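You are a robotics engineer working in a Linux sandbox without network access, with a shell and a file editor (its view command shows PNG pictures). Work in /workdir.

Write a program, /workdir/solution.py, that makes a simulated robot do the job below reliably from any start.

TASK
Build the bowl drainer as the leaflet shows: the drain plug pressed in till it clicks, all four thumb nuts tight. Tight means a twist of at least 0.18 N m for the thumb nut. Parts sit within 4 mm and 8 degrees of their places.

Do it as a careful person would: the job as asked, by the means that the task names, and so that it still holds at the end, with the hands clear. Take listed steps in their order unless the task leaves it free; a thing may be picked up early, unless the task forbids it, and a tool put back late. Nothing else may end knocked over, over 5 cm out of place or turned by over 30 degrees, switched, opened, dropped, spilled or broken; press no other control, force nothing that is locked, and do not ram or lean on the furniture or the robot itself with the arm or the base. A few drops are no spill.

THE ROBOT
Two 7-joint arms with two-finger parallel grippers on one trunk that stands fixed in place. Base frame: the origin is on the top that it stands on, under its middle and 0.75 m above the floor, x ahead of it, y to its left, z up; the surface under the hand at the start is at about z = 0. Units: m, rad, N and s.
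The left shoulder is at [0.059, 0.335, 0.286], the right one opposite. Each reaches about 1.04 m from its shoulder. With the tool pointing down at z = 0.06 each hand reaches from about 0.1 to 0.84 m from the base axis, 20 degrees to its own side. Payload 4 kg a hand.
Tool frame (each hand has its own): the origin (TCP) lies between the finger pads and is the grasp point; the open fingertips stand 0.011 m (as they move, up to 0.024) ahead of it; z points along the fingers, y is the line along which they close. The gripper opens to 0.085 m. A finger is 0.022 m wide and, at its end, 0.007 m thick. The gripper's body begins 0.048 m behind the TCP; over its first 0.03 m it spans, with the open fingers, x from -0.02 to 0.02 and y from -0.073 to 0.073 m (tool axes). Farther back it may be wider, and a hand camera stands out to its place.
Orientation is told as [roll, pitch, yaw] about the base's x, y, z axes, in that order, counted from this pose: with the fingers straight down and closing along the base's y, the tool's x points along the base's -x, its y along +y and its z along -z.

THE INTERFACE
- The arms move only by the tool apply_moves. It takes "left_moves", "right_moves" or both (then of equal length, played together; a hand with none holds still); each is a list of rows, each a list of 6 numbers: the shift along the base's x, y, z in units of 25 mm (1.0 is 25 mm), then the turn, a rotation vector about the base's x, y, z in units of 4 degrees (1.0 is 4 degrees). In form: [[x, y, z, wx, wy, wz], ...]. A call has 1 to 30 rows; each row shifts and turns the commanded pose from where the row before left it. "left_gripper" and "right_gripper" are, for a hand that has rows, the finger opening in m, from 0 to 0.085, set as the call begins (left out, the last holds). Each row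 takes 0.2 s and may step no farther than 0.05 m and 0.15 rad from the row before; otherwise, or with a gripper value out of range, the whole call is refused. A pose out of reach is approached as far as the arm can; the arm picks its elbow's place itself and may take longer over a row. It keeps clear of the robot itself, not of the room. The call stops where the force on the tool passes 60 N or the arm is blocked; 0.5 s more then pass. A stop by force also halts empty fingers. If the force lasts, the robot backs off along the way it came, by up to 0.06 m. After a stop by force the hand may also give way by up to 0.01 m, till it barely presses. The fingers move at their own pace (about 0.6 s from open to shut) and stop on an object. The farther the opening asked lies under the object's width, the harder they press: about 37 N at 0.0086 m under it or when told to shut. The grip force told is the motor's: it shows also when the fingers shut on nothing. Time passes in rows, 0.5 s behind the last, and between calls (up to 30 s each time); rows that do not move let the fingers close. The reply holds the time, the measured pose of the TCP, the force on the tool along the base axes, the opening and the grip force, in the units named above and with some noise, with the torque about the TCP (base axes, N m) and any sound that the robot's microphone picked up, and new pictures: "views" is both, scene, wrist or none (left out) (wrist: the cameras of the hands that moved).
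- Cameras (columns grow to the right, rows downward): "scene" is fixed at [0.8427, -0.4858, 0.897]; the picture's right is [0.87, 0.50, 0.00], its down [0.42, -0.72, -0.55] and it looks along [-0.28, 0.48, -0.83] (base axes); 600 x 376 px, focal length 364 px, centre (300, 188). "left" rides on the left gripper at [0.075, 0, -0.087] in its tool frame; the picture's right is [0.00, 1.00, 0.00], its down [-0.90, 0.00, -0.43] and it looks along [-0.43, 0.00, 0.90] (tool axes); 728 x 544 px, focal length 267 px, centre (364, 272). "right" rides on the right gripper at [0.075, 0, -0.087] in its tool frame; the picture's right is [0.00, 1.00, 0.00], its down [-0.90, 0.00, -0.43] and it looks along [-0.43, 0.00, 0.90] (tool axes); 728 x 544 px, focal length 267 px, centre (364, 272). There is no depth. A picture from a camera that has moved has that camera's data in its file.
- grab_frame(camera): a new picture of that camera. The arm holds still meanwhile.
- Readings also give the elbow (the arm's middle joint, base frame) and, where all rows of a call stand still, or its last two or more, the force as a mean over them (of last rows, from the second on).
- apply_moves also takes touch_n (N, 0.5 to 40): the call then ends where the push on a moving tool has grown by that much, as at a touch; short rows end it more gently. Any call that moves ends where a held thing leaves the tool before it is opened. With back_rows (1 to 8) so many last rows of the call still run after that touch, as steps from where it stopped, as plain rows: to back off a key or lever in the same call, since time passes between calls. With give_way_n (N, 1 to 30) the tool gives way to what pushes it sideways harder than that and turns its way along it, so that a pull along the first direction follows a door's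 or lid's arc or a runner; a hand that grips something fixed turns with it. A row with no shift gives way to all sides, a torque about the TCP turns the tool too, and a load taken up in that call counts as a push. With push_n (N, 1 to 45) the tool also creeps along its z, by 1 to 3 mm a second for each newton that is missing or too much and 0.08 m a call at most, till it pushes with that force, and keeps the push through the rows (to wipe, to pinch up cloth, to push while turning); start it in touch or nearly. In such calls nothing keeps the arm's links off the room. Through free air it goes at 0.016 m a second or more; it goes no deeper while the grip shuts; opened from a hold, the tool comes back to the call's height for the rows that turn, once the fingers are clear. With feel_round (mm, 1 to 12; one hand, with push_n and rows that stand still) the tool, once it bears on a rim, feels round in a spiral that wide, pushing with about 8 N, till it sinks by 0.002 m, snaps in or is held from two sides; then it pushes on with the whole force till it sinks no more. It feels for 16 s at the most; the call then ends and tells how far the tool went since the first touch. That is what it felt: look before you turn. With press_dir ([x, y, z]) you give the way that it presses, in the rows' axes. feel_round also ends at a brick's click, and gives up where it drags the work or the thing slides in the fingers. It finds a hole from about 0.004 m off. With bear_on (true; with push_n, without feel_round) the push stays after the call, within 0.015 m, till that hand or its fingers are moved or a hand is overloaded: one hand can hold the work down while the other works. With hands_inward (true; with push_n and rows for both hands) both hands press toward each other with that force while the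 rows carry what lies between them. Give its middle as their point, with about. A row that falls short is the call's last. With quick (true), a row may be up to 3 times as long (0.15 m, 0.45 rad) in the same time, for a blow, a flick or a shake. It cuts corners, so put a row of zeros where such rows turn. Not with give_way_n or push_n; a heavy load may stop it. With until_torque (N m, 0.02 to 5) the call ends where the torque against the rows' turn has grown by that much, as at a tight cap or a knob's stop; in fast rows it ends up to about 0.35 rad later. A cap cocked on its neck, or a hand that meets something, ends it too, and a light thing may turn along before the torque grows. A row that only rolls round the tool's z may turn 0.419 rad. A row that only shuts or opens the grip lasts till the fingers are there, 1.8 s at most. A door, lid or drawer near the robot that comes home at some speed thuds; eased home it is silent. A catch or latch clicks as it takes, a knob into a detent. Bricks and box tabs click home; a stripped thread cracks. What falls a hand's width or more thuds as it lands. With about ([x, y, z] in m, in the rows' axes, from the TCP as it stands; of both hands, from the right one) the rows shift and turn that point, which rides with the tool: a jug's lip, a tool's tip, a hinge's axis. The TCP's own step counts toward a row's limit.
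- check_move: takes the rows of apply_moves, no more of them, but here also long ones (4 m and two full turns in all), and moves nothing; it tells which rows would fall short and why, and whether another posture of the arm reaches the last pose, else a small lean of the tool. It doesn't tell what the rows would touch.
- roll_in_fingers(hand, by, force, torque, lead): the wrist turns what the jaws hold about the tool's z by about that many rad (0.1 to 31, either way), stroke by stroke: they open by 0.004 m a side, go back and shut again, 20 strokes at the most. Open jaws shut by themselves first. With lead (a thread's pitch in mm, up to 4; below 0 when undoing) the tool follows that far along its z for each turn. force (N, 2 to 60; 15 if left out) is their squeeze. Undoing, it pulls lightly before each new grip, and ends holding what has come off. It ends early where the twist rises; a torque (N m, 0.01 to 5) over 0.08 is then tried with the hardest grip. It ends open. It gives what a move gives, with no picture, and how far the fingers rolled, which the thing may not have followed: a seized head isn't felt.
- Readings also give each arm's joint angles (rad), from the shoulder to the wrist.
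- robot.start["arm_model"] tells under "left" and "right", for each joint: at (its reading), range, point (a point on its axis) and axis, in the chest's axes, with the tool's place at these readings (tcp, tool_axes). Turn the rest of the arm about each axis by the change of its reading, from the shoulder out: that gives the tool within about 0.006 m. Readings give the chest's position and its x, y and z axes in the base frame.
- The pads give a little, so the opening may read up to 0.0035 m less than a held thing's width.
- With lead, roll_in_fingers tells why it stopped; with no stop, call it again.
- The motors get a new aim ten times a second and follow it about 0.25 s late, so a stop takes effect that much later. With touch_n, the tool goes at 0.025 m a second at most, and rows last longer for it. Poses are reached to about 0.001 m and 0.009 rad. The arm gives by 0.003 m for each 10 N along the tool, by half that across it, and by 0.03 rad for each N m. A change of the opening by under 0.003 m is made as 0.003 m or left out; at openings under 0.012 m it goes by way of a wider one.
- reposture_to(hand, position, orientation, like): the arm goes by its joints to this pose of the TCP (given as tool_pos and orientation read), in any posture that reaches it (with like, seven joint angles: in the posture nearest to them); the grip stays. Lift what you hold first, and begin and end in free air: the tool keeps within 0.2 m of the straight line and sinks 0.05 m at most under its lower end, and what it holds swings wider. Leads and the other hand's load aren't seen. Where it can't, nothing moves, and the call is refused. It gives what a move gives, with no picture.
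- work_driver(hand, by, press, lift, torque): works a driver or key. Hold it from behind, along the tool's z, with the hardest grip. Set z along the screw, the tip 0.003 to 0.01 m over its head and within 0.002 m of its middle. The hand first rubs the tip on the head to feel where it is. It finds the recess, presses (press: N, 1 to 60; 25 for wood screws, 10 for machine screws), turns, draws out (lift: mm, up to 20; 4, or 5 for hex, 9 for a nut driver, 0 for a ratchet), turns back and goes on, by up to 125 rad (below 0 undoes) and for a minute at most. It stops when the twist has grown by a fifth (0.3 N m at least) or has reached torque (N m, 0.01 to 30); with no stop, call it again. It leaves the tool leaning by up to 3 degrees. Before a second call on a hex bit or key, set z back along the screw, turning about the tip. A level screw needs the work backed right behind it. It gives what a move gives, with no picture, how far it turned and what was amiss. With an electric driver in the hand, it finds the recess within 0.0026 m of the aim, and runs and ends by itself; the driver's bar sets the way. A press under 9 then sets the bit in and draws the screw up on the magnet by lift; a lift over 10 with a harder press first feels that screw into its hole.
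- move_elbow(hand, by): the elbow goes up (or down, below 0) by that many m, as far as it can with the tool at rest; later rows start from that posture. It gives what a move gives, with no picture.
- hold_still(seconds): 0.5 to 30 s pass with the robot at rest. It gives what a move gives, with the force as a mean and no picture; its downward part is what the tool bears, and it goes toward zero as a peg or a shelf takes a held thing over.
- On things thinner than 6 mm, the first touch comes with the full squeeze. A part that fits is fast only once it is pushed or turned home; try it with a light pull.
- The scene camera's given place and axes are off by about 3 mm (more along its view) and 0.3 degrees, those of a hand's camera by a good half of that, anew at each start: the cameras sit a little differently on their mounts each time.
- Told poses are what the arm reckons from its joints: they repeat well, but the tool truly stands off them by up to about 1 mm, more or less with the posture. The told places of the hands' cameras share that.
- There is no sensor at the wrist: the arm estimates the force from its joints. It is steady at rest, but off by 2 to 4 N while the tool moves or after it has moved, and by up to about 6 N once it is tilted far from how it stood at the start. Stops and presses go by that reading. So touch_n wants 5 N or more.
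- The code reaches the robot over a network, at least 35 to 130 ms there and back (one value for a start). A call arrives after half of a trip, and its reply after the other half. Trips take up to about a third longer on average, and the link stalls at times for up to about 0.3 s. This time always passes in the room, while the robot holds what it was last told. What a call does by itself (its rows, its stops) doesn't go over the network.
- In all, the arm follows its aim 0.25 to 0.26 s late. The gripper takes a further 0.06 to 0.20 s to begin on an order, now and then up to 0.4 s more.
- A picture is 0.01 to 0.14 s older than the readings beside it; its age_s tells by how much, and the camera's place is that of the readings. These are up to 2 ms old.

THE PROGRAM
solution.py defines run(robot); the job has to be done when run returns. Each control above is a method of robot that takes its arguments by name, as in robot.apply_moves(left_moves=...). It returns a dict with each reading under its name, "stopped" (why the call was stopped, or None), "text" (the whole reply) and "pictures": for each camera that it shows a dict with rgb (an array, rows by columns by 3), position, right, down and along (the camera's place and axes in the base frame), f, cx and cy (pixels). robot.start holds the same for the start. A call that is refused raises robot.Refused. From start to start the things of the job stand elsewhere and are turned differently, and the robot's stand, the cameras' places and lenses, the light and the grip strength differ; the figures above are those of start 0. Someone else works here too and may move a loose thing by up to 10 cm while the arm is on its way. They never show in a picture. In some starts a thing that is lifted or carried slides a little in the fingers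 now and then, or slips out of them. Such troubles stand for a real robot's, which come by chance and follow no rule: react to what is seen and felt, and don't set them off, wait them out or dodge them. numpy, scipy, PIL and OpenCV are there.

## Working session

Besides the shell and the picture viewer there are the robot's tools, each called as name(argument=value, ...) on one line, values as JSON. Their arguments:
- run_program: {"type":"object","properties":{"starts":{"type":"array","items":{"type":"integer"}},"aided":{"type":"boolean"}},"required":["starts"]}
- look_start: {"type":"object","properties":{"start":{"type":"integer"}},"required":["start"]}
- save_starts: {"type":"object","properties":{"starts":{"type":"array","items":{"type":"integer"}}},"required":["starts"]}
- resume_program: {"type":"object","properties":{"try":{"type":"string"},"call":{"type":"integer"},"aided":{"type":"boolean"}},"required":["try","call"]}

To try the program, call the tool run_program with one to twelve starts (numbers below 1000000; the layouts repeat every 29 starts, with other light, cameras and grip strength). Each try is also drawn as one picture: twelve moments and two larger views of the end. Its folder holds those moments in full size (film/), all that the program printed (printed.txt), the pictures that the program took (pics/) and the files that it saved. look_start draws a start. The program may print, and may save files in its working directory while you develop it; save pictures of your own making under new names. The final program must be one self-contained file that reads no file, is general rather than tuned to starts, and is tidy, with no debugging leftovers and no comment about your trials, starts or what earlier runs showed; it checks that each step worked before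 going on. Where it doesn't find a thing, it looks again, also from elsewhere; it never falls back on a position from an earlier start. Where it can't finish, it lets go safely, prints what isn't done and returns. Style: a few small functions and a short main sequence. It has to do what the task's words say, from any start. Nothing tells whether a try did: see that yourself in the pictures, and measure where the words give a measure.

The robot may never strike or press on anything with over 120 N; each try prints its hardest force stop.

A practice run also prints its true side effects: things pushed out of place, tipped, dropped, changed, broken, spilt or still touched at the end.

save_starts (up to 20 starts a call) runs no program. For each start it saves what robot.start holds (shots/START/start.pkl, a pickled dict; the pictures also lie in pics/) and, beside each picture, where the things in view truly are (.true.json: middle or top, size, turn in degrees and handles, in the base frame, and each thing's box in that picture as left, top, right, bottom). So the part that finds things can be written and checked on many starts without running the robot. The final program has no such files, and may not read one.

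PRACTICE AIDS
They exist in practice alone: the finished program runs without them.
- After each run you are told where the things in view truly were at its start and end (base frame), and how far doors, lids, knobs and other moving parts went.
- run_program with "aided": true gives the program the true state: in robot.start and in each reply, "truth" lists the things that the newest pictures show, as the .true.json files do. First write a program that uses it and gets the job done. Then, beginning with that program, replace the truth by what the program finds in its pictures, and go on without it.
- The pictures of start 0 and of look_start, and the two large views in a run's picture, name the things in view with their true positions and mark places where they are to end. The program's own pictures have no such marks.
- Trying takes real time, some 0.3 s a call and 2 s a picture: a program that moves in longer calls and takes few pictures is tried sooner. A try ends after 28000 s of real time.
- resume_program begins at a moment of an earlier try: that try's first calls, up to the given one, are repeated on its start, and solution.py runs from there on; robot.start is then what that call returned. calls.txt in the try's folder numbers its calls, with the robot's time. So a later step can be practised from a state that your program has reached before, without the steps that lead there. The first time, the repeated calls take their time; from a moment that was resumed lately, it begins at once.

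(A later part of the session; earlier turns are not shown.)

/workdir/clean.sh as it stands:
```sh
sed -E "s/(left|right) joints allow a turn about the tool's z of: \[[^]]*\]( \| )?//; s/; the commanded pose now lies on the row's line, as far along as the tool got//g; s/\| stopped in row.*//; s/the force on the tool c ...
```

View /workdir/runs/008_start14/film.png

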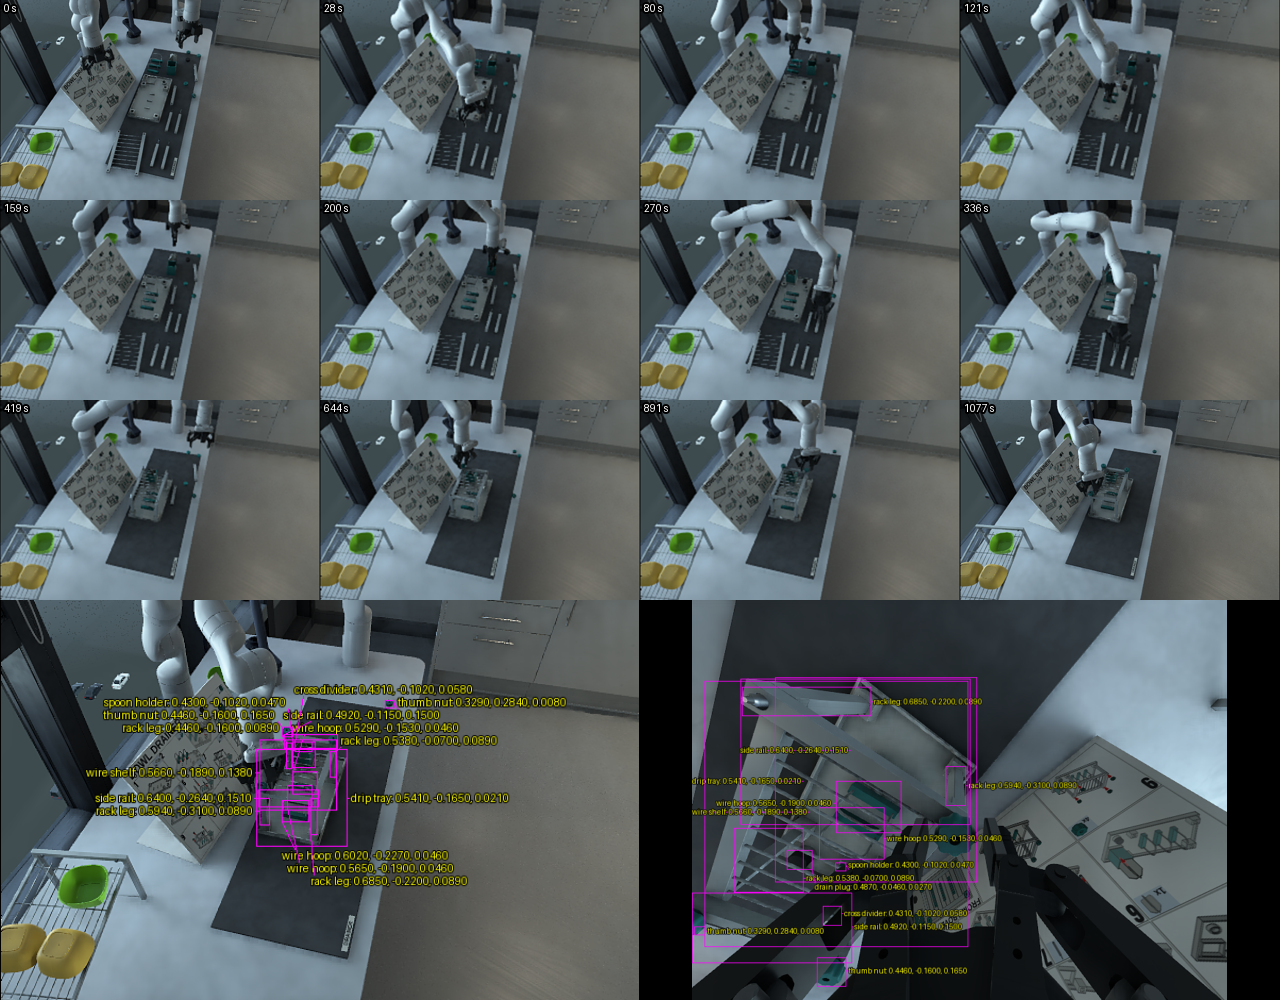

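```bash
cd /workdir; sh clean.sh runs/008_start14/printed.txt | cut -c1-300 | grep -v "^   fo" | sed -n '/Fitted: 2 x side rail/,$p' | sed -E 's/stopped in row ([0-9]+) \(right hand\): /row \1 /' | head -150
```

```text
Fitted: 2 x side rail.
===== thumb nut real 1646 call 203
   plan thumb nut 0.01 right 
#204 t512.1 [0.8+8.0s] {right: 18, g: 0.085}   @ p[326, 238, 208] q[1.05, 0.86, -0.22, 0.86, 0.17, 1.43, -0.23] sw12 lee167
#205 t514.4 [0.0+5.6s] {right: 9 V}   @ p[326, 237, 48] q[1.04, 1.02, -0.2, 1.08, 0.19, 1.07, -0.26] sw11 lee157
   relocate thumb nut q0.77 d[-0.5 -0.2  0.3] r[ 0.  -0.1  0.3] err [ 0.2  0.4 -0.1] tilt 0/0
#206 t516.7 [1.1+4.4s] {right: 1, g: 0.04}   @ p[325, 237, 48] q[1.04, 1.01, -0.2, 1.09, 0.19, 1.06, -0.26] sw11 lee158
#207 t518.1 [0.0+2.8s] {right: 4, touch_n: 9}   @ p[325, 237, 35] q[1.04, 1.03, -0.19, 1.1, 0.19, 1.03, -0.26] sw11 lee157
#208 t519.1 [0.0+3.0s] {right: 1, g: 0.0162}   @ p[325, 237, 35] q[1.04, 1.03, -0.19, 1.1, 0.19, 1.03, -0.26] sw11 lee157
#209 t521.4 [0.1+6.8s] {right: 21} row 9 the held thing left the tool heard: thud @ p[324, 237, 209] q[1.05, 0.86, -0.21, 0.87, 0.16, 1.42, -0.23] sw11 lee168
Once more, as the thumb nut slipped out of the fingers.
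===== thumb nut real 1678 call 209
#210 t523.8 [0.1+3.2s] {right: 5, g: 0.085}   @ p[302, 199, 113] q[1.03, 0.83, -0.22, 1.25, 0.19, 1.07, -0.22] sw11 lee170
#211 t525.0 [0.0+2.8s] {right: 3 V}   @ p[302, 199, 113] q[1.03, 0.83, -0.22, 1.25, 0.19, 1.08, -0.22] sw11 lee170
   find thumb nut [(0.8, [331, 285, 8], 0)]
   plan thumb nut 0.02 right 
#212 t528.9 [0.6+4.3s] {right: 10, g: 0.085}   @ p[556, 55, 66] q[0.56, 1.0, -0.22, 1.06, 0.2, 1.11, 0.24] sw12 lee129
#213 t530.8 [0.0+3.5s] {right: 3 V}   @ p[558, 53, 48] q[0.56, 1.01, -0.21, 1.09, 0.2, 1.06, 0.22] sw12 lee127
   relocate thumb nut q0.74 d[-0.1 -0.1 -0.6] r[ 0.  -0.1 -0.7] err [ 0.7 -0.4 -0. ] tilt 0/0
#214 t533.0 [0.9+2.6s] {right: 1, g: 0.04}   @ p[557, 54, 47] q[0.56, 1.02, -0.21, 1.08, 0.2, 1.06, 0.21] sw11 lee127
#215 t534.4 [0.0+2.1s] {right: 4, touch_n: 9}   @ p[556, 53, 35] q[0.57, 1.03, -0.2, 1.09, 0.2, 1.04, 0.21] sw11 lee125
#216 t535.6 [0.0+2.3s] {right: 1, g: 0.0162}   @ p[556, 53, 35] q[0.56, 1.03, -0.2, 1.09, 0.2, 1.04, 0.21] sw11 lee125
#217 t539.6 [0.1+6.9s] {right: 17}   @ p[447, -162, 214] q[0.32, 0.36, -0.11, 1.73, 0.04, 1.05, -0.06] sw3 lee187
#218 t540.8 [0.0+3.5s] {right: 3 V}   @ p[448, -161, 213] q[0.33, 0.37, -0.11, 1.72, 0.05, 1.05, -0.07] sw3 lee186
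   load q0.74 d[0.1 0.  0.1] r[-0.1  0.2  0.1] err [ 0.3  0.1 -0.2] tilt 0/1
   tray drip tray q0.72 d[-0.7  0.6  0.1] r[ 0.1  0.  -0.1] err [ 1.1 -0.2  0.6] tilt 0/0
#219 t542.0 [0.2+2.1s] {right: 2}   @ p[447, -162, 201] q[0.33, 0.38, -0.11, 1.75, 0.05, 1.01, -0.07] sw3 lee186
#220 t544.0 [0.0+6.4s] {right: 7, touch_n: 7} row 7 TOUCH  @ p[447, -161, 192] q[0.33, 0.4, -0.11, 1.75, 0.05, 1.0, -0.07] sw3 lee185
   lowered d[0.5 0.6 4.8] r[-0.1  0.4 -0.1] F [-3.1 -0.2  2.2] M [  90. -380. -110.] gap 25.7 j7 -0.07
#221 t545.6 [0.0+5.2s] {right: 5, push_n: 6}   @ p[447, -161, 192] q[0.33, 0.4, -0.11, 1.75, 0.05, 1.0, -0.07] sw3 lee185
   pressed d[0.5 0.3 4.8] r[-0.   0.3 -0.1] F [-3.2 -0.2  5.9] M [ 140. -280. -100.] gap 25.7 j7 -0.07
#222 t550.6 [0.0+20.9s] {right: 22}   @ p[448, -161, 192] q[0.79, 0.41, 0.53, 1.79, -0.25, 1.0, -2.5] sw-13 lee185
   stroke d[ 0.3  0.4 -1.2] r[ 0.3 -0.6 -0. ] F [-2.8  1.6  4.3] M [-250.   10. -290.] gap 25.7 j7 -2.50
#223 t552.0 [0.0+4.0s] {right: 1, g: 0.0367}   @ p[448, -161, 192] q[0.79, 0.41, 0.53, 1.79, -0.24, 1.0, -2.5] sw-13 lee185
#224 t557.5 [0.0+7.3s] {right: 15, g: 0.0367}   @ p[447, -161, 190] q[-0.37, 1.04, -1.63, 1.74, 1.04, 1.54, 1.58] sw72 lee185
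#225 t562.4 [0.0+20.4s] {right: 13, g: 0.0227, until_torque: 0.15}   @ p[447, -162, 190] q[1.26, 0.88, 1.57, 1.8, -0.89, 1.43, -0.94] sw-61 lee185
   stroke d[-0.3 -0.9 -2.6] r[ 0.2  0.  -0. ] F [ 0.   1.2 -0.2] M [-140.  140. -130.] gap 25.7 j7 -0.94
#226 t567.2 [0.0+7.5s] {right: 12, g: 0.0367}   @ p[447, -159, 193] q[-0.35, 0.79, -1.33, 1.73, 0.81, 1.29, 1.14] sw50 lee185
#227 t572.3 [0.0+17.7s] {right: 12, g: 0.0227, until_torque: 0.15}   @ p[447, -160, 192] q[1.26, 0.92, 1.62, 1.79, -0.92, 1.48, -1.12] sw-65 lee185
   stroke d[-0.3  0.9 -0.9] r[-0.2  0.1 -0. ] F [-0.4  3.6  0.9] M [-310.   90. -130.] gap 25.2 j7 -1.12
#228 t576.3 [0.0+7.1s] {right: 12, g: 0.0367}   @ p[449, -162, 191] q[-0.36, 0.8, -1.34, 1.74, 0.81, 1.28, 1.12] sw50 lee185
#229 t578.2 [0.0+7.4s] {right: 12, g: 0.0227, until_torque: 0.15} row 5 the torque grew by the amount asked  @ p[447, -162, 191] q[-0.17, 0.55, -0.86, 1.74, 0.45, 1.07, 0.79] sw26 lee185
   stroke d[-0.5 -0.4 -1.9] r[0.3 0.3 0. ] F [-0.4  0.4  0.8] M [ -90.  230. -220.] gap 25.7 j7 0.79
#230 t581.1 [0.0+5.2s] {right: 7, g: 0.0367}   @ p[448, -161, 188] q[-0.35, 1.12, -1.71, 1.74, 1.1, 1.62, 2.2] sw79 lee185
#231 t643.6 [0.0+232.2s] roll_ {hand: right, by: 16, force: 20, torque: 0.26, lead: 1.0}  fingers rolled: 16.005 | strokes: 6 @ p[447, -161, 185] q[0.21, 0.43, -0.29, 1.76, 0.14, 0.99, -0.35] sw8 lee184
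#232 t699.6 [0.0+212.2s] roll_ {hand: right, by: 16, force: 20, torque: 0.26, lead: 1.0} the twist at the wrist rose to the torque asked for fingers rolled: 10.175 | strokes: 6 | stopped: the twist at the wrist rose to the torque asked for @ p[448, -161, 185] q[0.89, 0.46, 0.68, 1.78, -0.32, 1.03, -
   stroke d[ 0.1  0.1 -7.8] r[-0.7  0.6 -0. ] F [-1.   1.   0.4] M [ -50.   40. -330.] gap 37.9 j7 -1.09
#233 t701.0 [0.0+13.7s] {right: 4 V}   @ p[447, -160, 206] q[0.91, 0.43, 0.7, 1.74, -0.3, 1.09, -1.11] sw-18 lee186
   tray drip tray q0.70 d[-0.1  0.3  0.5] r[0.  0.  0.1] err [ 1.  -0.9  1.1] tilt 0/0
   inspect thumb nut q0.58 d[ 0.5 -0.5 -0.8] r[-2.1 -0.1  2.1] err [ 0.6 -0.3  0.4] tilt 2/0
===== thumb nut real 2281 call 233
   plan thumb nut 0.75 right 
#234 t702.4 [0.2+2.1s] move_ {hand: right, by: 0.0204}   @ p[448, -161, 206] q[0.79, 0.41, 0.52, 1.74, -0.22, 1.07, -1.19] sw-13 lee185
#235 t709.2 [0.1+7.9s] {right: 25, g: 0.085}   @ p[331, 286, 204] q[1.1, 1.03, -0.26, 0.52, 0.23, 1.6, 0.9] sw16 lee157
#236 t711.6 [0.0+15.9s] {right: 9 V}   @ p[331, 285, 53] q[1.06, 1.13, -0.26, 0.81, 0.24, 1.22, 0.87] sw15 lee152
   relocate thumb nut q0.54 d[-1.6  1.8 -0.1] r[-0.  0.  1.] err [ 0.2  2.5 -0.1] tilt 0/180
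   find thumb nut [(0.6, [329, 286, 11], 40), (0.57, [330, 285, 8], 180), (0.57, [330, 285, 8], 180), (0.57, [330, 285, 8], 180), (0.64, [386, 207, 14], 0), (0.42, [384, 209, 18], 90), (0.65, [386, 207, 14], 0)]
Once more, as the thumb nut lies otherwise than it seemed.
===== thumb nut real 2309 call 236
   plan thumb nut 0.01 right 
#237 t716.9 [2.7+5.6s] {right: 10, g: 0.085}   @ p[387, 207, 64] q[1.01, 0.98, -0.04, 1.07, 0.04, 1.09, -0.02] sw3 lee151
#238 t718.1 [0.0+3.2s] {right: 3 V}   @ p[385, 206, 49] q[1.0, 1.0, -0.04, 1.09, 0.04, 1.05, -0.01] sw3 lee150
   relocate thumb nut q0.75 d[-0.7 -0.  -0.1] r[-0.  -0.1  0.8] err [ 56.3 -77.1   6. ] tilt 0/180
#239 t719.8 [0.5+3.5s] {right: 1, g: 0.04}   @ p[386, 207, 48] q[1.0, 1.0, -0.04, 1.09, 0.04, 1.05, -0.01] sw3 lee150
#240 t721.2 [0.0+2.1s] {right: 4, touch_n: 9}   @ p[385, 207, 35] q[1.01, 1.02, -0.04, 1.09, 0.04, 1.03, -0.01] sw3 lee149
#241 t722.9 [0.0+5.5s] {right: 1, g: 0.0162}   @ p[385, 207, 35] q[1.01, 1.02, -0.04, 1.09, 0.04, 1.03, -0.01] sw3 lee149
#242 t727.2 [0.0+13.6s] {right: 18}   @ p[538, -71, 214] q[0.56, 0.62, 0.12, 1.28, -0.08, 1.24, -0.05] sw-4 lee168
#243 t728.4 [0.0+4.9s] {right: 3 V}   @ p[538, -71, 214] q[0.56, 0.62, 0.12, 1.28, -0.08, 1.24, -0.05] sw-4 lee168
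   load q0.77 d[ 0.4 -0.1  0.1] r[0.2 0.1 0. ] err [91. 90. 28.] tilt 0/0
   tray drip tray q0.69 d[ 0.6  0.6 -0.6] r[ 0.   0.  -0.1] err [ 1.6 -0.3  0.4] tilt 0/0
#244 t729.6 [0.1+2.5s] {right: 2}   @ p[539, -71, 201] q[0.56, 0.64, 0.12, 1.3, -0.08, 1.21, -0.06] sw-4 lee167
#245 t731.7 [0.0+6.5s] {right: 7, touch_n: 7} row 7 TOUCH  @ p[539, -70, 192] q[0.56, 0.65, 0.12, 1.31, -0.08, 1.18, -0.05] sw-4 lee166
   lowered d[0.4 0.3 5.1] r[0.  0.1 0.2] F [-0.5  0.3  1.7] M [ -30.  110. -330.] gap 24.7 j7 -0.05
#246 t733.3 [0.0+5.6s] {right: 5, push_n: 6}   @ p[539, -70, 192] q[0.56, 0.65, 0.12, 1.31, -0.08, 1.18, -0.05] sw-4 lee166
   pressed d[0.6 0.3 5. ] r[0.  0.1 0.2] F [-1.4 -0.2  6.1] M [ -70.  200. -340.] gap 24.7 j7 -0.05
#247 t738.3 [0.0+20.3s] {right: 22}   @ p[539, -70, 192] q[0.9, 0.74, 0.79, 1.33, -0.53, 1.28, -2.46] sw-30 lee166
   stroke d[ 0.3  0.  -1.1] r[0.4 0.3 0. ] F [-2.2  0.9  6. ] M [-400.  300. -170.] gap 24.7 j7 -2.46
#248 t739.7 [0.0+5.9s] {right: 1, g: 0.0357}   @ p[539, -70, 192] q[0.91, 0.74, 0.79, 1.33, -0.53, 1.28, -2.46] sw-31 lee166
#249 t745.2 [0.0+8.3s] {right: 15, g: 0.0357}   @ p[539, -71, 190] q[-0.04, 0.97, -1.23, 1.29, 0.9, 1.46, 1.78] sw56 lee166
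#250 t750.2 [0.0+27.7s] {right: 14, g: 0.0217, until_torque: 0.15}   @ p[538, -70, 189] q[1.07, 0.89, 1.2, 1.35, -0.82, 1.43, -1.59] sw-51 lee166
   stroke d[-0.7  0.5 -3.4] r[-0.3 -0.3  0. ] F [-0.5  0.6  0.7] M [-230.  -10. -300.] gap 24.7 j7 -1.59
#251 t755.7 [0.0+10.9s] {right: 13, g: 0.0357}   @ p[538, -70, 192] q[-0.04, 0.96, -1.22, 1.29, 0.88, 1.45, 1.6] sw56 lee166
#252 t758.0 [0.0+9.2s] {right: 13, g: 0.0217, until_torque: 0.15} row 5 the torque grew by the amount asked  @ p[539, -70, 192] q[0.21, 0.71, -0.53, 1.3, 0.35, 1.22, 1.0] sw21 lee166
   stroke d[-0.4  0.5 -1.3] r[0.4 0.1 0. ] F [-0.5  0.6 -0.1] M [ 40. -50. -70.] gap 25.7 j7 1.00
#253 t760.6 [0.0+5.2s] {right: 7, g: 0.0357}   @ p[540, -71, 188] q[-0.07, 1.07, -1.42, 1.3, 1.05, 1.56, 2.37] sw68 lee166
#254 t823.8 [0.0+206.5s] roll_ {hand: right, by: 16, force: 20, torque: 0.26, lead: 1.0}  fingers rolled: 16.005 | strokes: 6 @ p[538, -70, 185] q[0.4, 0.67, -0.16, 1.31, 0.1, 1.18, -0.45] sw7 lee164
#255 t891.5 [0.0+254.6s] roll_ {hand: right, by: 16, force: 20, torque: 0.26, lead: 1.0} the twist at the wrist rose to the torque asked for fingers rolled: 13.963 | strokes: 7 | stopped: the twist at the wrist rose to the torque asked for @ p[539, -70, 184] q[0.52, 0.67, 0.04, 1.31, -0.02, 1.18, -0
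   stroke d[-0.   0.3 -9.2] r[-0.6  0.6  0. ] F [-1.8  0.7  0.2] M [  50. -240.  -90.] gap 37.9 j7 -0.82
#256 t892.9 [0.0+5.2s] {right: 4 V}   @ p[539, -70, 204] q[0.52, 0.65, 0.04, 1.27, -0.02, 1.24, -0.82] sw-1 lee166
   tray drip tray q0.69 d[-0.3  0.1  0.1] r[-0.1 -0.  -0.2] err [ 1.3 -0.2  0.5] tilt 0/0
   inspect thumb nut q0.64 d[-0.1  0.4 -0.5] r[ 0.9 -0.2  1.7] err [91.5 90.   0.3] tilt 1/0
===== thumb nut real 2917 call 256
   plan thumb nut 1.27 right 
#257 t896.2 [0.4+6.2s] {right: 12, g: 0.085}   @ p[382, 262, 214] q[1.03, 1.05, -0.22, 0.44, 0.2, 1.67, -0.1] sw14 lee149
#258 t898.6 [0.0+6.2s] {right: 9 V}   @ p[388, 273, 48] q[1.01, 1.17, -0.21, 0.71, 0.2, 1.26, -0.15] sw13 lee140
   relocate thumb nut q0.01 d[ 5.1  5.5 -0.9] r[ 0.1 -0.1 -9.4] err [63.8 -5.1  6. ] tilt 0/180
   find thumb nut [(0.63, [333, 286, 8], 0)]
Once more, as the thumb nut lies otherwise than it seemed.
===== thumb nut real 2931 call 258
   plan thumb nut 0.85 right 
#259 t903.5 [2.0+7.8s] {right: 11, g: 0.085}   @ p[333, 286, 58] q[1.02, 1.15, -0.41, 0.78, 0.39, 1.27, 0.85] sw23 lee152
#260 t904.6 [0.0+3.9s] {right: 3 V}   @ p[333, 286, 48] q[1.02, 1.16, -0.41, 0.8, 0.38, 1.24, 0.84] sw23 lee151
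   relocate thumb nut q0.54 d[-3.9  1.4 -0. ] r[-0.  -0.2  0. ] err [ 0.3  3.1 -0.1] tilt 0/180
   find thumb nut [(0.59, [330, 286, 11], 40), (0.54, [330, 285, 8], 180), (0.54, [329, 287, 8], 0), (0.54, [330, 285, 8], 180)]
Once more, as the thumb nut lies otherwise than it seemed.
===== thumb nut real 2946 call 260
   plan thumb nut 4.01 left relay
#261 t915.2 [4.2+18.1s] {right: 30}   @ p[364, -71, 332] q[0.61, 0.22, -0.1, 1.53, 0.01, 1.39, -0.65] sw2 lee194
#262 t920.5 [0.0+9.0s] {right: 23}   @ p[412, -616, 359] q[-0.22, 0.38, 0.72, 1.3, -0.25, 1.55, -2.24] sw-18 lee197
#263 t921.8 [0.0+2.6s] move_ {hand: right, by: 0.0187}   @ p[412, -616, 359] q[-0.32, 0.36, 0.56, 1.3, -0.19, 1.54, -2.29] sw-13 lee197
#264 t922.8 [0.0+2.0s] {right: 2}   @ p[413, -615, 360] q[-0.32, 0.35, 0.56, 1.29, -0.19, 1.54, -2.29] sw-13 lee197
#265 t929.5 [0.2+12.1s] {left: 30, g: 0.085}   @ p[576, 234, 158] q[-0.09, 0.7, -0.34, 1.4, 0.09, 1.1, 0.47] sw-14 lee603
#266 t932.9 [0.0+7.0s] {left: 14, g: 0.085}   @ p[660, 44, 57] q[0.11, 1.19, -0.73, 0.87, 0.5, 1.22, 2.01] sw-40 lee529
#267 t934.7 [0.0+3.2s] move_ {hand: left, by: 0.0458}   @ p[659, 43, 58] q[0.24, 1.1, -0.3, 0.89, 0.07, 1.16, 2.21] sw-17 lee529
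#268 t935.9 [0.0+14.5s] {left: 3 V}   @ p[657, 46, 56] q[0.24, 1.1, -0.3, 0.91, 0.08, 1.15, 2.2] sw-17 lee529
   relocate thumb nut q0.69 d[-1.   0.7 -0. ] r[-1.4 -0.2 -2.7] err [ 207.1  200.1 -154.2] tilt 35/0
#269 t937.9 [0.7+3.2s] {left: 1, g: 0.04}   @ p[658, 46, 55] q[0.22, 1.1, -0.33, 0.9, 0.07, 1.15, 2.27] sw-18 lee533
#270 t939.7 [0.0+3.1s] {left: 6, touch_n: 9}   @ p[656, 45, 32] q[0.22, 1.13, -0.32, 0.93, 0.08, 1.1, 2.27] sw-18 lee529
#271 t941.1 [0.0+4.0s] {left: 1, g: 0.0162}   @ p[656, 45, 33] q[0.22, 1.13, -0.32, 0.93, 0.08, 1.1, 2.26] sw-18 lee529
#272 t948.0 [0.2+14.9s] {left: 30}   @ p[653, -36, 56] q[0.52, 1.07, 0.31, 1.02, -0.77, 1.06, -1.02] sw15 lee521
#273 t949.4 [0.0+3.0s] {left: 4}   @ p[652, -48, 56] q[0.55, 1.08, 0.38, 1.02, -0.87, 1.07, -1.52] sw18 lee519
#274 t950.5 [0.0+11.8s] {left: 3 V}   @ p[654, -47, 53] q[0.55, 1.08, 0.37, 1.04, -0.87, 1.05, -1.51] sw18 lee520
   load q0.54 d[-2.  -0.  -0.4] r[ 0.1 -0.5 -0.1] err [ 207.2  102.6 -131.9] tilt 1/0
#275 t952.8 [0.1+5.3s] {left: 8, touch_n: 6}   @ p[654, -45, 34] q[0.54, 1.11, 0.36, 1.04, -0.88, 1.03, -1.49] sw17 lee517
#276 t953.8 [0.0+4.1s] {left: 1, g: 0.0367}   @ p[654, -44, 32] q[0.55, 1.11, 0.37, 1.03, -0.87, 1.04, -1.51] sw18 lee515
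#277 t955.0 [0.0+3.4s] {left: 3}   @ p[652, -45, 56] q[0.56, 1.08, 0.4, 1.02, -0.87, 1.08, -1.53] sw19 lee519
===== thumb nut real 3070 call 277
   plan thumb nut 0.45 right 
#278 t960.2 [0.2+7.0s] {left: 22}   @ p[411, 615, 360] q[-0.02, 0.46, 1.11, 1.31, -0.42, 1.61, -2.06] sw32 lee627
#279 t962.0 [0.0+2.4s] move_ {hand: left, by: 0.0359}   @ p[411, 616, 361] q[-0.29, 0.36, 0.61, 1.3, -0.21, 1.55, -2.26] sw15 lee627
#280 t963.0 [0.0+1.4s] {left: 2}   @ p[411, 615, 360] q[-0.28, 0.36, 0.61, 1.3, -0.2, 1.54, -2.27] sw15 lee627
#281 t970.5 [0.2+8.5s] {right: 30, g: 0.085}   @ p[638, -79, 316] q[0.35, 0.9, -0.31, 0.44, 0.26, 1.82, 0.17] sw18 lee138
#282 t971.5 [0.0+1.2s] {right: 1, g: 0.085}   @ p[633, -66, 314] q[0.36, 0.9, -0.32, 0.45, 0.27, 1.81, 0.28] sw19 lee138
#283 t977.4 [0.0+22.4s] {right: 13 V}   @ p[654, -55, 48] q[0.77, 1.21, 0.97, 0.94, -0.91, 1.36, 0.78] sw-50 lee110
   relocate thumb nut q0.71 d[0.4 0.7 0.2] r[ 0.5 -0.3 -0.6] err [ 206.8  105.6 -151. ] tilt 0/0
#284 t979.2 [0.5+2.9s] {right: 1, g: 0.04}   @ p[654, -54, 48] q[0.77, 1.21, 0.97, 0.95, -0.91, 1.35, 0.76] sw-50 lee111
#285 t980.6 [0.0+3.0s] {right: 4, touch_n: 9}   @ p[653, -54, 36] q[0.77, 1.22, 0.96, 0.97, -0.92, 1.32, 0.78] sw-50 lee109
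#286 t982.2 [0.0+3.9s] {right: 1, g: 0.0162}   @ p[653, -54, 36] q[0.77, 1.22, 0.96, 0.97, -0.92, 1.32, 0.78] sw-50 lee109
#287 t984.4 [0.0+9.6s] move_ {hand: right, by: 0.0659}   @ p[653, -55, 36] q[0.56, 1.09, 0.32, 0.96, -0.32, 1.14, 0.52] sw-15 lee109
#288 t989.2 [0.1+13.3s] {right: 17}   @ p[595, -309, 213] q[0.3, 0.62, 0.46, 1.34, -0.28, 1.23, 0.56] sw-16 lee174
#289 t990.3 [0.0+3.8s] move_ {hand: right, by: 0.0184}   @ p[595, -309, 213] q[0.23, 0.61, 0.34, 1.34, -0.2, 1.22, 0.5] sw-11 lee174
#290 t992.2 [0.0+6.8s] {right: 3 V}   @ p[593, -310, 214] q[0.22, 0.61, 0.33, 1.33, -0.2, 1.23, 0.5] sw-11 lee174
   load q0.77 d[-0.2 -0.   0. ] r[0.1 0.2 0.1] err [ 146.3 -150.3   27.4] tilt 0/0
   tray drip tray q0.66 d[ 0.7 -0.7 -0.3] r[-0.  0.  0.] err [ 2.  -0.9  0.2] tilt 0/0
#291 t993.4 [0.2+3.3s] {right: 2}   @ p[595, -310, 201] q[0.22, 0.63, 0.33, 1.34, -0.2, 1.21, 0.5] sw-11 lee173
#292 t995.7 [0.0+9.6s] {right: 7, touch_n: 7} row 7 TOUCH  @ p[596, -310, 192] q[0.22, 0.64, 0.33, 1.35, -0.2, 1.18, 0.51] sw-11 lee172
   lowered d[ 0.9 -0.   5.1] r[-0.1  0.2  0.3] F [-2.5  0.7  0.5] M [-160. -140.  -90.] gap 24.7 j7 0.51
#293 t997.2 [0.0+7.4s] {right: 5, push_n: 6}   @ p[596, -310, 192] q[0.22, 0.64, 0.33, 1.36, -0.2, 1.18, 0.51] sw-11 lee172
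   pressed d[0.6 0.3 5. ] r[-0.2 -0.1  0.4] F [-2.4  0.2  6.2] M [-170. -100. -110.] gap 24.7 j7 0.51
#294 t1003.0 [0.0+35.3s] {right: 26}   @ p[596, -310, 192] q[0.59, 0.83, 1.11, 1.38, -0.74, 1.38, -2.4] sw-45 lee172
```

```bash
cd /workdir; grep -hE "RESULT" v/a*.txt | cut -c1-200; grep -E "^   f(ou|i)nd (thumb|drain)" runs/008_start14/printed.txt | cut -c1-300;  grep -E "Once|leant|HARD|hardest|REFUSED" runs/008_*/printed.txt | cut -c1-200 | head -20; ls runs/008_start14
```

```text
RESULT 0 sim 647 real 130 unseated [] hits Counter()
RESULT 10 sim 671 real 196 unseated [] hits Counter({'hand-ground(touch)': 1})
RESULT 11 sim 662 real 168 unseated [] hits Counter()
RESULT 12 sim 621 real 171 unseated [] hits Counter()
RESULT 13 sim 682 real 187 unseated [] hits Counter({'load-thing(touch)': 3})
RESULT 14 sim 601 real 137 unseated [] hits Counter()
RESULT 15 sim 619 real 153 unseated [] hits Counter()
RESULT 16 sim 673 real 170 unseated [] hits Counter({'row fell short 0.74 2.05 0.36': 1})
RESULT 17 sim 698 real 153 unseated [] hits Counter({'row fell short 0.73 1.97 0.36': 1})
RESULT 18 sim 620 real 140 unseated [] hits Counter()
RESULT 19 sim 677 real 158 unseated [] hits Counter()
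RESULT 2 sim 678 real 134 unseated [] hits Counter()
RESULT 20 sim 711 real 144 unseated [] hits Counter()
RESULT 21 sim 670 real 162 unseated [] hits Counter({'row fell short 0.74 1.89 0.92': 1})
RESULT 22 sim 640 real 132 unseated [] hits Counter()
RESULT 23 sim 623 real 123 unseated [] hits Counter()
RESULT 24 sim 617 real 134 unseated [] hits Counter()
RESULT 25 sim 647 real 144 unseated [] hits Counter({'row fell short 0.53 1.21 -3.57': 1, 'row fell short 0.52 1.16 -3.55': 1, 'row fell short 0.74 2.04 0.36': 1})
RESULT 26 sim 681 real 150 unseated [] hits Counter({'load-thing(touch)': 3})
RESULT 27 sim 616 real 133 unseated [] hits Counter()
RESULT 28 sim 609 real 120 unseated [] hits Counter()
RESULT 3 sim 614 real 126 unseated [] hits Counter()
RESULT 4 sim 608 real 125 unseated [] hits Counter()
RESULT 5 sim 664 real 211 unseated [] hits Counter()
RESULT 7 sim 712 real 145 unseated [] hits Counter()
RESULT 8 sim 624 real 245 unseated [] hits Counter({'row fell short 0.52 1.33 -3.55': 1, 'row fell short 0.52 1.29 -3.53': 1})
RESULT 9 sim 830 real 237 unseated [] hits Counter()
   find thumb nut [(0.77, [557, 54, 15], 0), (0.68, [388, 273, 15], 0), (0.77, [326, 238, 14], 0), (0.67, [388, 273, 15], 0), (0.67, [388, 273, 15], 0), (0.67, [388, 273, 15], 0), (0.39, [655, 37, 15], 96), (0.72, [655, 39, 11], 35)]
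   find drain plug []
   find drain plug []
   found thumb nut [387.8 273.4  14.8] err [62.8 36.4  0.8] tilt 0/0
   found thumb nut [654.9  39.4  10.9] err [ 98.9 -14.6  -3.1] tilt 35/0
   found thumb nut [556.8  53.7  14.6] err [ 0.8 -0.3  0.6] tilt 0/0
   found thumb nut [325.8 237.5  13.7] err [ 0.8  0.5 -0.3] tilt 0/0
   found drain plug None 
   find drain plug [(0.32, [183, 79, 20], 94), (0.35, [176, 86, 20], 94)]
   find drain plug [(0.55, [389, 187, 16], 0)]
   find drain plug [(0.47, [388, 187, 16], 0)]
   find thumb nut [(0.8, [331, 285, 8], 0)]
   find thumb nut [(0.6, [329, 286, 11], 40), (0.57, [330, 285, 8], 180), (0.57, [330, 285, 8], 180), (0.57, [330, 285, 8], 180), (0.64, [386, 207, 14], 0), (0.42, [384, 209, 18], 90), (0.65, [386, 207, 14], 0)]
   find thumb nut [(0.63, [333, 286, 8], 0)]
   find thumb nut [(0.59, [330, 286, 11], 40), (0.54, [330, 285, 8], 180), (0.54, [329, 287, 8], 0), (0.54, [330, 285, 8], 180)]
runs/008_start14/printed.txt:Once more, as the thumb nut slipped out of the fingers.
runs/008_start14/printed.txt:Once more, as the thumb nut lies otherwise than it seemed.
runs/008_start14/printed.txt:Once more, as the thumb nut lies otherwise than it seemed.
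runs/008_start14/printed.txt:Once more, as the thumb nut lies otherwise than it seemed.
runs/008_start7/printed.txt:Once more, as the side rail slipped out of the fingers.
runs/008_start7/printed.txt:Once more, as the thumb nut slipped out of the fingers.
runs/008_start7/printed.txt:Once more, as the thumb nut lies otherwise than it seemed.
runs/008_start7/printed.txt:Once more, as the thumb nut lies otherwise than it seemed.
runs/008_start7/printed.txt:Once more, as the fingers missed the thumb nut.
calls.txt
film
film.png
pics
printed.txt
solution.py
```

```bash
cd /workdir; sh clean.sh runs/008_start7/printed.txt | sed -E 's/stopped in row ([0-9]+) \((right|left) hand\): /row \1 /; s/ q\[[^]]*, ([^],]*)\]/ j7 \1/' > /tmp/c7.txt; grep -E "=====|plan|Once|relocate|inspect|lowered|felt|heard|find (side|thumb|drain)|q0\.[0-3]" /tmp/c7.txt | cut -c1-210 | head -150
```

```text
   find side rail [(0.82, [612, 58, 13], 0), (0.47, [684, 123, 12], 76), (0.47, [684, 123, 12], 105), (0.47, [684, 123, 13], 103), (0.69, [684, 123, 12], 18), (0.69, [684, 123, 13], 17), (0.69, [684, 123, 13], 
   find thumb nut [(0.72, [482, 381, 14], 0), (0.77, [678, 351, 14], 0), (0.81, [594, 327, 13], 0), (0.57, [671, 444, 13], 64), (0.71, [671, 445, 12], 40), (0.71, [671, 445, 12], 40)]
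   find drain plug [(0.69, [676, 281, 16], 0), (0.69, [676, 281, 16], 0), (0.31, [373, -387, 20], 94)]
===== wire hoop real 217 call 26
   plan wire hoop 2.49 left 
   relocate wire hoop q0.79 d[ 0.5  0.2 -0.8] r[-0.   0.  -0.1] err [-0.  -0.2 -0.1] tilt 0/0
   lowered d[0.3 0.3 0.6] r[-0.1 -0.1  0.1] F [ 0.3 -0.1  0.8] M [120. 230. -50.] gap 14.0 j7 -0.43
   inspect wire hoop q0.76 d[ 0.2 -0.   0.4] r[-0.  -0.5  0.1] err [-0.9 -0.1 -0.4] tilt 0/0
===== wire hoop real 326 call 38
   plan wire hoop 2.54 left 
   relocate wire hoop q0.80 d[ 0.5  0.3 -0.6] r[ 0.  -0.  -0.1] err [ 0.  -0.2 -0.1] tilt 0/0
   lowered d[ 0.2 -0.1  0.5] r[-0.  -0.   0.1] F [-1.3  0.4  4. ] M [ 290.  -20. -130.] gap 14.0 j7 -0.53
   inspect wire hoop q0.75 d[ 0.2 -0.3  0. ] r[-0.1 -0.6 -0. ] err [-0.7  0.3 -0.6] tilt 1/0
===== wire hoop real 396 call 50
   plan wire hoop 0.82 right 
   relocate wire hoop q0.76 d[ 0.3 -0.3 -0. ] r[-0.2  0.1  0. ] err [-0.2  0.1  0.2] tilt 0/0
   lowered d[ 0.4  0.3 -0.2] r[-0.3 -0.1 -0.2] F [-2.1  0.   3.3] M [-20.   0. 240.] gap 14.0 j7 -0.80
   inspect wire hoop q0.71 d[ 0.1  0.3 -1. ] r[-0.1  0.8 -0.3] err [-0.  -0.1 -0.6] tilt 1/0
===== drain plug real 476 call 66
   plan drain plug 0.34 left 
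   relocate drain plug q0.57 d[1.2 0.1 0.1] r[ 0.   0.1 -0. ] err [ 0.4 -0.2 -0.5] tilt 0/0
   find drain plug [(0.57, [677, 281, 16], 0)]
   lowered d[ 0.7 -0.2  1.9] r[ 0.2 -0.1 -0.1] F [-0.3 -0.6  0.3] M [ 80.   0. -40.] gap 28.0 j7 0.10
#79 t221.2 [0.0+8.1s] {left: 5, push_n: 35}  heard: snap @ p[508, 122, 49] j7 0.09 sw-13 lee159
   inspect drain plug q0.75 d[ 0.1  0.1 -0.4] r[-0.3 -0.2  0. ] err [-0.1  0.  -1.4] tilt 0/0
===== spoon holder real 585 call 81
   plan spoon holder 0.04 left 
   relocate spoon holder q0.89 d[0.3 0.2 0.1] r[-0.1  0.2  0. ] err [ 0.1 -0.   0. ] tilt 0/0
   lowered d[-0.1  0.7 11.8] r[-0.1  0.7  0.1] F [ 0.7 -0.2  0.2] M [120. 100.  10.] gap 51.9 j7 -0.59
   felt d[ 2.1 -0.6  0.4] r[-0.2 -0.9 -0.7] F [-0.2 -0.6 -0.2] M [ 150. -180.  -60.] gap 51.9 j7 -0.59
   inspect spoon holder q0.60 d[2.4 0.7 1.1] r[ 0.3 -1.1  0.1] err [ 0.7 -0.2  0.6] tilt 1/0
===== cross divider real 698 call 95
   plan cross divider 0.1 left 
   relocate cross divider q0.91 d[ 0.2 -0.2 -0.2] r[-0.2 -0.2  0.1] err [-0.2 -0.3 -0.6] tilt 0/0
   lowered d[-0.4  0.5  0.3] r[ 0.  -0.1  0.2] F [-0.3 -0.8  3.8] M [ 180. -170. -100.] gap 2.8 j7 0.07
   inspect cross divider q0.87 d[ 0.4 -0.1  0.3] r[-0.1 -0.6  0.1] err [ 0.4  0.2 -1.1] tilt 1/0
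===== rack leg real 773 call 107
   plan rack leg 1.1 left 
   relocate rack leg q0.93 d[-0.4 -0.6 -0.2] r[-0.   0.2 -0.1] err [-0.2 -0.2 -0.7] tilt 90/90
   lowered d[ 0.5 -0.5 -0. ] r[ 0.1 -0.1 -0.1] F [ 0.6 -2.6  3.9] M [  30.  -30. -270.] gap 12.7 j7 -0.24
   inspect rack leg q0.54 d[ 1.  -3.6  0.3] r[-0.6 -0.3 -0.2] err [-0.2 -2.4  0.1] tilt 1/0
===== rack leg real 885 call 121
   plan rack leg 1.12 left 
   relocate rack leg q0.89 d[-0.2 -0.5 -0.3] r[ 0.1  0.1 -0.1] err [-0.1 -0.1 -0.6] tilt 90/90
   lowered d[-0.3 -0.4 -0.2] r[-0.  -0.1 -0.1] F [ 1.9 -2.8  2.2] M [-50. -50. -70.] gap 12.7 j7 -0.58
   inspect rack leg q0.64 d[-0.  -2.9  0.3] r[ 0.1  0.  -0.7] err [ 0.1 -2.5  0.1] tilt 0/0
===== rack leg real 979 call 135
   plan rack leg 1.43 right 
   relocate rack leg q0.85 d[-0.2 -0.1  0.1] r[-0.2  0.1 -0. ] err [-0.1  0.3 -0.5] tilt 90/90
   lowered d[0.2 0.4 1.1] r[ 0.   0.2 -0.1] F [-1.7  0.2  2.2] M [  20. -140.   10.] gap 12.7 j7 -0.34
   inspect rack leg q0.58 d[0.3 5.7 0.7] r[ 1.9 -0.1  0.4] err [1.2 3.8 0.6] tilt 2/0
===== rack leg real 1099 call 151
   plan rack leg 1.15 right 
   relocate rack leg q0.89 d[ 0.2 -0.  -0.5] r[ 0.1  0.2 -0.1] err [ 0.1  0.4 -0.5] tilt 90/90
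   lowered d[0.1 0.5 0.1] r[-0.1  0.2 -0.1] F [-1.5  0.1  5.5] M [-140. -100.  160.] gap 12.7 j7 -0.69
   inspect rack leg q0.56 d[-0.2  2.1  0.5] r[ 0.1 -0.1  0.9] err [-0.1  1.8  0.8] tilt 0/0
===== wire shelf real 1185 call 166
   plan wire shelf 0.9 right 
   relocate wire shelf q0.82 d[ 0.9 -0.3  0.5] r[-0.  -0.2  0. ] err [ 0.8 -0.1  1.4] tilt 0/0
   lowered d[ 0.2  0.9 -0.3] r[-0.1 -0.3  0.1] F [-0.2  1.   2.2] M [-130.   80.  200.] gap 46.3 j7 -0.70
   inspect wire shelf q0.66 d[0.7 1.5 0.2] r[-0.1 -0.7 -0. ] err [0.3 0.3 1.7] tilt 1/0
===== side rail real 1285 call 178
   plan side rail 0.41 left 
   relocate side rail q0.94 d[ 0.1 -0.3 -0.9] r[-0.1  0.1 -0.1] err [-0.1 -0.2 -0.8] tilt 0/0
   lowered d[-0.1 -0.3 -1. ] r[-0.3 -0.4  0. ] F [ 0.1 -0.4  0.3] M [ 250.  -80. -100.] gap 14.4 j7 -0.51
   inspect side rail q0.71 d[ 0.4 -0.5 -2.5] r[ 0.   1.1 -0.1] err [-0.2  0.1 -2.6] tilt 1/0
===== side rail real 1405 call 195
   plan side rail 7.73 left relay
   relocate side rail q0.82 d[ 0.6 -0.  -0.9] r[0.2 2.3 0.2] err [ 0.2 -0.3 -0.5] tilt 20/19
Once more, as the side rail slipped out of the fingers.
===== side rail real 1456 call 201
   find side rail [(0.96, [643, -41, 12], 0), (0.39, [688, 59, 13], 90), (0.39, [688, 72, 13], 90), (0.38, [688, 86, 13], 90)]
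   plan side rail 0.67 right 
   relocate side rail q0.84 d[0.5 0.4 0.2] r[-0.1 -0.  -0. ] err [-0.3 -0.1 -0.6] tilt 0/0
   lowered d[-0.4  0.1 -0.6] r[ 0.3 -0.2  0.1] F [-1.7 -0.4  2.4] M [ 130. -190.  320.] gap 14.4 j7 -0.59
   inspect side rail q0.68 d[ 0.8  1.2 -0.2] r[0.8 0.5 0.2] err [ 1.1 -0.4 -0.1] tilt 1/0
===== thumb nut real 1567 call 218
   plan thumb nut 0.31 left 
   relocate thumb nut q0.74 d[ 1.1  0.8 -0.4] r[ 0.  -0.1 -0.3] err [84.7 25.2 -0.1] tilt 0/0
   lowered d[0.1 0.2 5.2] r[-0.2 -0.   0.2] F [ 1.  -1.8  0.8] M [ 300.   50. -110.] gap 25.6 j7 -0.26
   inspect thumb nut q0.62 d[-0.5  0.5 -0.6] r[-1.3  0.6  4.5] err [ -66.9 -258.2  150.7] tilt 1/0
===== thumb nut real 2244 call 239
   plan thumb nut 0.03 left 
   relocate thumb nut q0.81 d[0.6 0.1 0.5] r[-0.  -0.1  0.7] err [ 0.3 -0.2 -0. ] tilt 0/0
   lowered d[0.7 0.2 5.3] r[0.  0.1 0.1] F [-0.6 -1.9  0.1] M [ 190. -180.  110.] gap 25.6 j7 -0.21
   inspect thumb nut q0.57 d[ 0.  -0.3 -0.1] r[-1.2 -0.1  2.1] err [-0.5 -0.8  0.3] tilt 1/0
===== thumb nut real 2807 call 261
   plan thumb nut 0.12 left 
   relocate thumb nut q0.77 d[0.7 0.  0.4] r[  0.1  -0.1 -90.2] err [-190.6  -66.4    3. ] tilt 0/38
#268 t947.2 [0.1+13.6s] {left: 25} row 19 the held thing left the tool heard: thud @ p[441, 119, 217] j7 0.1 sw-6 lee171
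Once more, as the thumb nut slipped out of the fingers.
===== thumb nut real 2848 call 268
   find thumb nut [(0.73, [451, 173, 14], 0)]
   plan thumb nut 0.99 left 
   relocate thumb nut q0.68 d[ 1.9  2.6 -1.5] r[ 2.9  9.1 10.5] err [ 0.3  0.1 -0.4] tilt 37/38
Once more, as the thumb nut lies otherwise than it seemed.
===== thumb nut real 2894 call 272
   plan thumb nut 3.3 left 
   relocate thumb nut q0.71 d[-0.1 -0.6 -0.2] r[-0.   0.5  0.8] err [ 0.2 -0.5 -0.7] tilt 37/38
Once more, as the thumb nut lies otherwise than it seemed.
===== thumb nut real 2903 call 274
   plan thumb nut 5.23 left 
   relocate thumb nut q0.77 d[ 0.3  0.4 -0. ] r[ 0.  -0.   1.8] err [  51.   104.7 -151. ] tilt 0/0
Once more, as the fingers missed the thumb nut.
===== thumb nut real 2943 call 280
   plan thumb nut 4.6 left relay
   relocate thumb nut q0.69 d[ 0.4 -0.7  0.6] r[-3.7 -3.1 -2.6] err [ 0.5 -0.7 -0.4] tilt 41/38
===== thumb nut real 3037 call 291
   plan thumb nut 0.13 left 
   relocate thumb nut q0.75 d[ 0.2 -0.5  0.2] r[-0.2 -0.2  4.4] err [ 0.  -0.7 -0.1] tilt 0/0
   lowered d[ 0.1 -0.2  5.1] r[ 0.  -0.3  0.1] F [ 0.1 -0.5  1. ] M [-160.  -80.   60.] gap 24.8 j7 0.22
```

```bash
cd /workdir; sed -n '/Fitted: 2 x side rail/,$p' /tmp/c7.txt | grep -E "stroke|until|roll_|g: 0.03[5-7]" | cut -c1-260
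```

```text
   stroke d[ 0.1 -0.3 -1.1] r[ 0.3 -0.6  0. ] F [ 0.5 -0.3  5.8] M [180. 250. 120.] gap 25.6 j7 2.42
#232 t582.8 [0.0+5.7s] {left: 1, g: 0.0366}   @ p[529, 66, 191] j7 2.42 sw-45 lee161
#233 t588.2 [0.0+9.9s] {left: 15, g: 0.0366}   @ p[529, 66, 189] j7 -1.59 sw61 lee161
#234 t590.3 [0.0+9.9s] {left: 13, g: 0.0226, until_torque: 0.15} row 5 the torque grew by the amount asked  @ p[529, 68, 189] j7 -1.17 sw37 lee161
   stroke d[-0.3  1.6 -3.5] r[0.3 0.4 0. ] F [ 0.5 -2.4 -0.2] M [330.  60. 120.] gap 25.6 j7 -1.17
#235 t593.1 [0.0+7.4s] {left: 6, g: 0.0366}   @ p[529, 65, 188] j7 -2.56 sw67 lee161
#236 t655.3 [0.0+174.3s] roll_ {hand: left, by: 16, force: 20, torque: 0.26, lead: 1.0}  fingers rolled: 16.005 | strokes: 6 @ p[528, 68, 186] j7 0.18 sw-0 lee162
#237 t718.1 [0.0+252.7s] roll_ {hand: left, by: 16, force: 20, torque: 0.26, lead: 1.0}  fingers rolled: 15.882 | strokes: 6 @ p[528, 70, 184] j7 3.02 sw-38 lee162
#238 t745.0 [0.0+88.3s] roll_ {hand: left, by: 16, force: 20, torque: 0.26, lead: 1.0} the twist at the wrist rose to the torque asked for fingers rolled: 2.356 | strokes: 3 | stopped: the twist at the wrist rose to the torque asked for @ p[528, 69, 185] j7 1.
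   stroke d[-0.6  3.3 -7.4] r[-0.3  0.   0. ] F [-0.5 -1.3 -1.6] M [ 220. -110.  -30.] gap 39.2 j7 1.99
   stroke d[-0.7  0.1 -0.2] r[-0.2 -0.6 -0. ] F [-1.  -1.7  5.2] M [310. -30. -40.] gap 25.6 j7 2.43
#253 t779.4 [0.0+3.0s] {left: 1, g: 0.0366}   @ p[400, 68, 193] j7 2.43 sw-19 lee169
#254 t784.6 [0.0+6.9s] {left: 15, g: 0.0366}   @ p[400, 69, 190] j7 -1.56 sw64 lee168
#255 t789.0 [0.0+22.0s] {left: 13, g: 0.0226, until_torque: 0.15}   @ p[401, 69, 190] j7 0.95 sw-70 lee168
   stroke d[ 0.8  1.1 -3.1] r[-0.6 -0.3  0. ] F [-1.2 -0.6 -0.6] M [ 420. -270.  -80.] gap 25.6 j7 0.95
#256 t793.0 [0.0+6.7s] {left: 12, g: 0.0366}   @ p[399, 67, 191] j7 -1.16 sw44 lee168
#257 t795.9 [0.0+15.9s] {left: 12, g: 0.0226, until_torque: 0.15} row 9 the torque grew by the amount asked  @ p[400, 68, 191] j7 0.14 sw-11 lee168
   stroke d[-0.7  0.2 -2. ] r[ 0.2 -0.  -0. ] F [-1.3 -1.2 -0.7] M [ 380.  -70. -100.] gap 25.6 j7 0.14
#258 t799.7 [0.0+9.6s] {left: 10, g: 0.0366}   @ p[400, 68, 188] j7 -1.73 sw62 lee168
#259 t863.0 [0.0+195.0s] roll_ {hand: left, by: 16, force: 20, torque: 0.26, lead: 1.0}  fingers rolled: 16.005 | strokes: 6 @ p[399, 68, 185] j7 0.75 sw-5 lee168
#260 t928.9 [0.0+209.3s] roll_ {hand: left, by: 16, force: 20, torque: 0.26, lead: 1.0} the twist at the wrist rose to the torque asked for fingers rolled: 12.619 | strokes: 7 | stopped: the twist at the wrist rose to the torque asked for @ p[400, 70, 184] j7 
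   stroke d[-0.2  1.9 -8.8] r[-1.1  0.9 -0. ] F [-0.1 -1.   0.2] M [230. -80. -90.] gap 37.9 j7 0.87
#290 t1007.1 [0.0+3.3s] {left: 1, g: 0.0366}   @ p[622, 8, 32] j7 -1.36 sw12 lee154
   stroke d[-0.2  0.2 -1.1] r[0.1 0.3 0. ] F [-0.2 -1.1  5.1] M [220. -10.  20.] gap 24.8 j7 2.51
#303 t1037.7 [0.0+4.4s] {left: 1, g: 0.0358}   @ p[398, -142, 191] j7 2.51 sw-30 lee143
#304 t1043.4 [0.0+9.0s] {left: 15, g: 0.0358}   @ p[399, -142, 188] j7 -1.89 sw64 lee143
#305 t1047.7 [0.0+24.5s] {left: 14, g: 0.0218, until_torque: 0.15} row 9 the torque grew by the amount asked  @ p[399, -142, 189] j7 -0.16 sw-12 lee144
   stroke d[ 0.7  0.6 -3.5] r[-0.3 -0.5  0. ] F [ 0.2 -1.2  0.6] M [130.   0.   0.] gap 25.2 j7 -0.16
#306 t1051.0 [0.0+7.3s] {left: 9, g: 0.0358}   @ p[398, -142, 187] j7 -2.16 sw49 lee143
#307 t1113.7 [0.0+246.3s] roll_ {hand: left, by: 16, force: 20, torque: 0.26, lead: 1.0}  fingers rolled: 16.005 | strokes: 6 @ p[399, -141, 185] j7 0.65 sw-11 lee143
```

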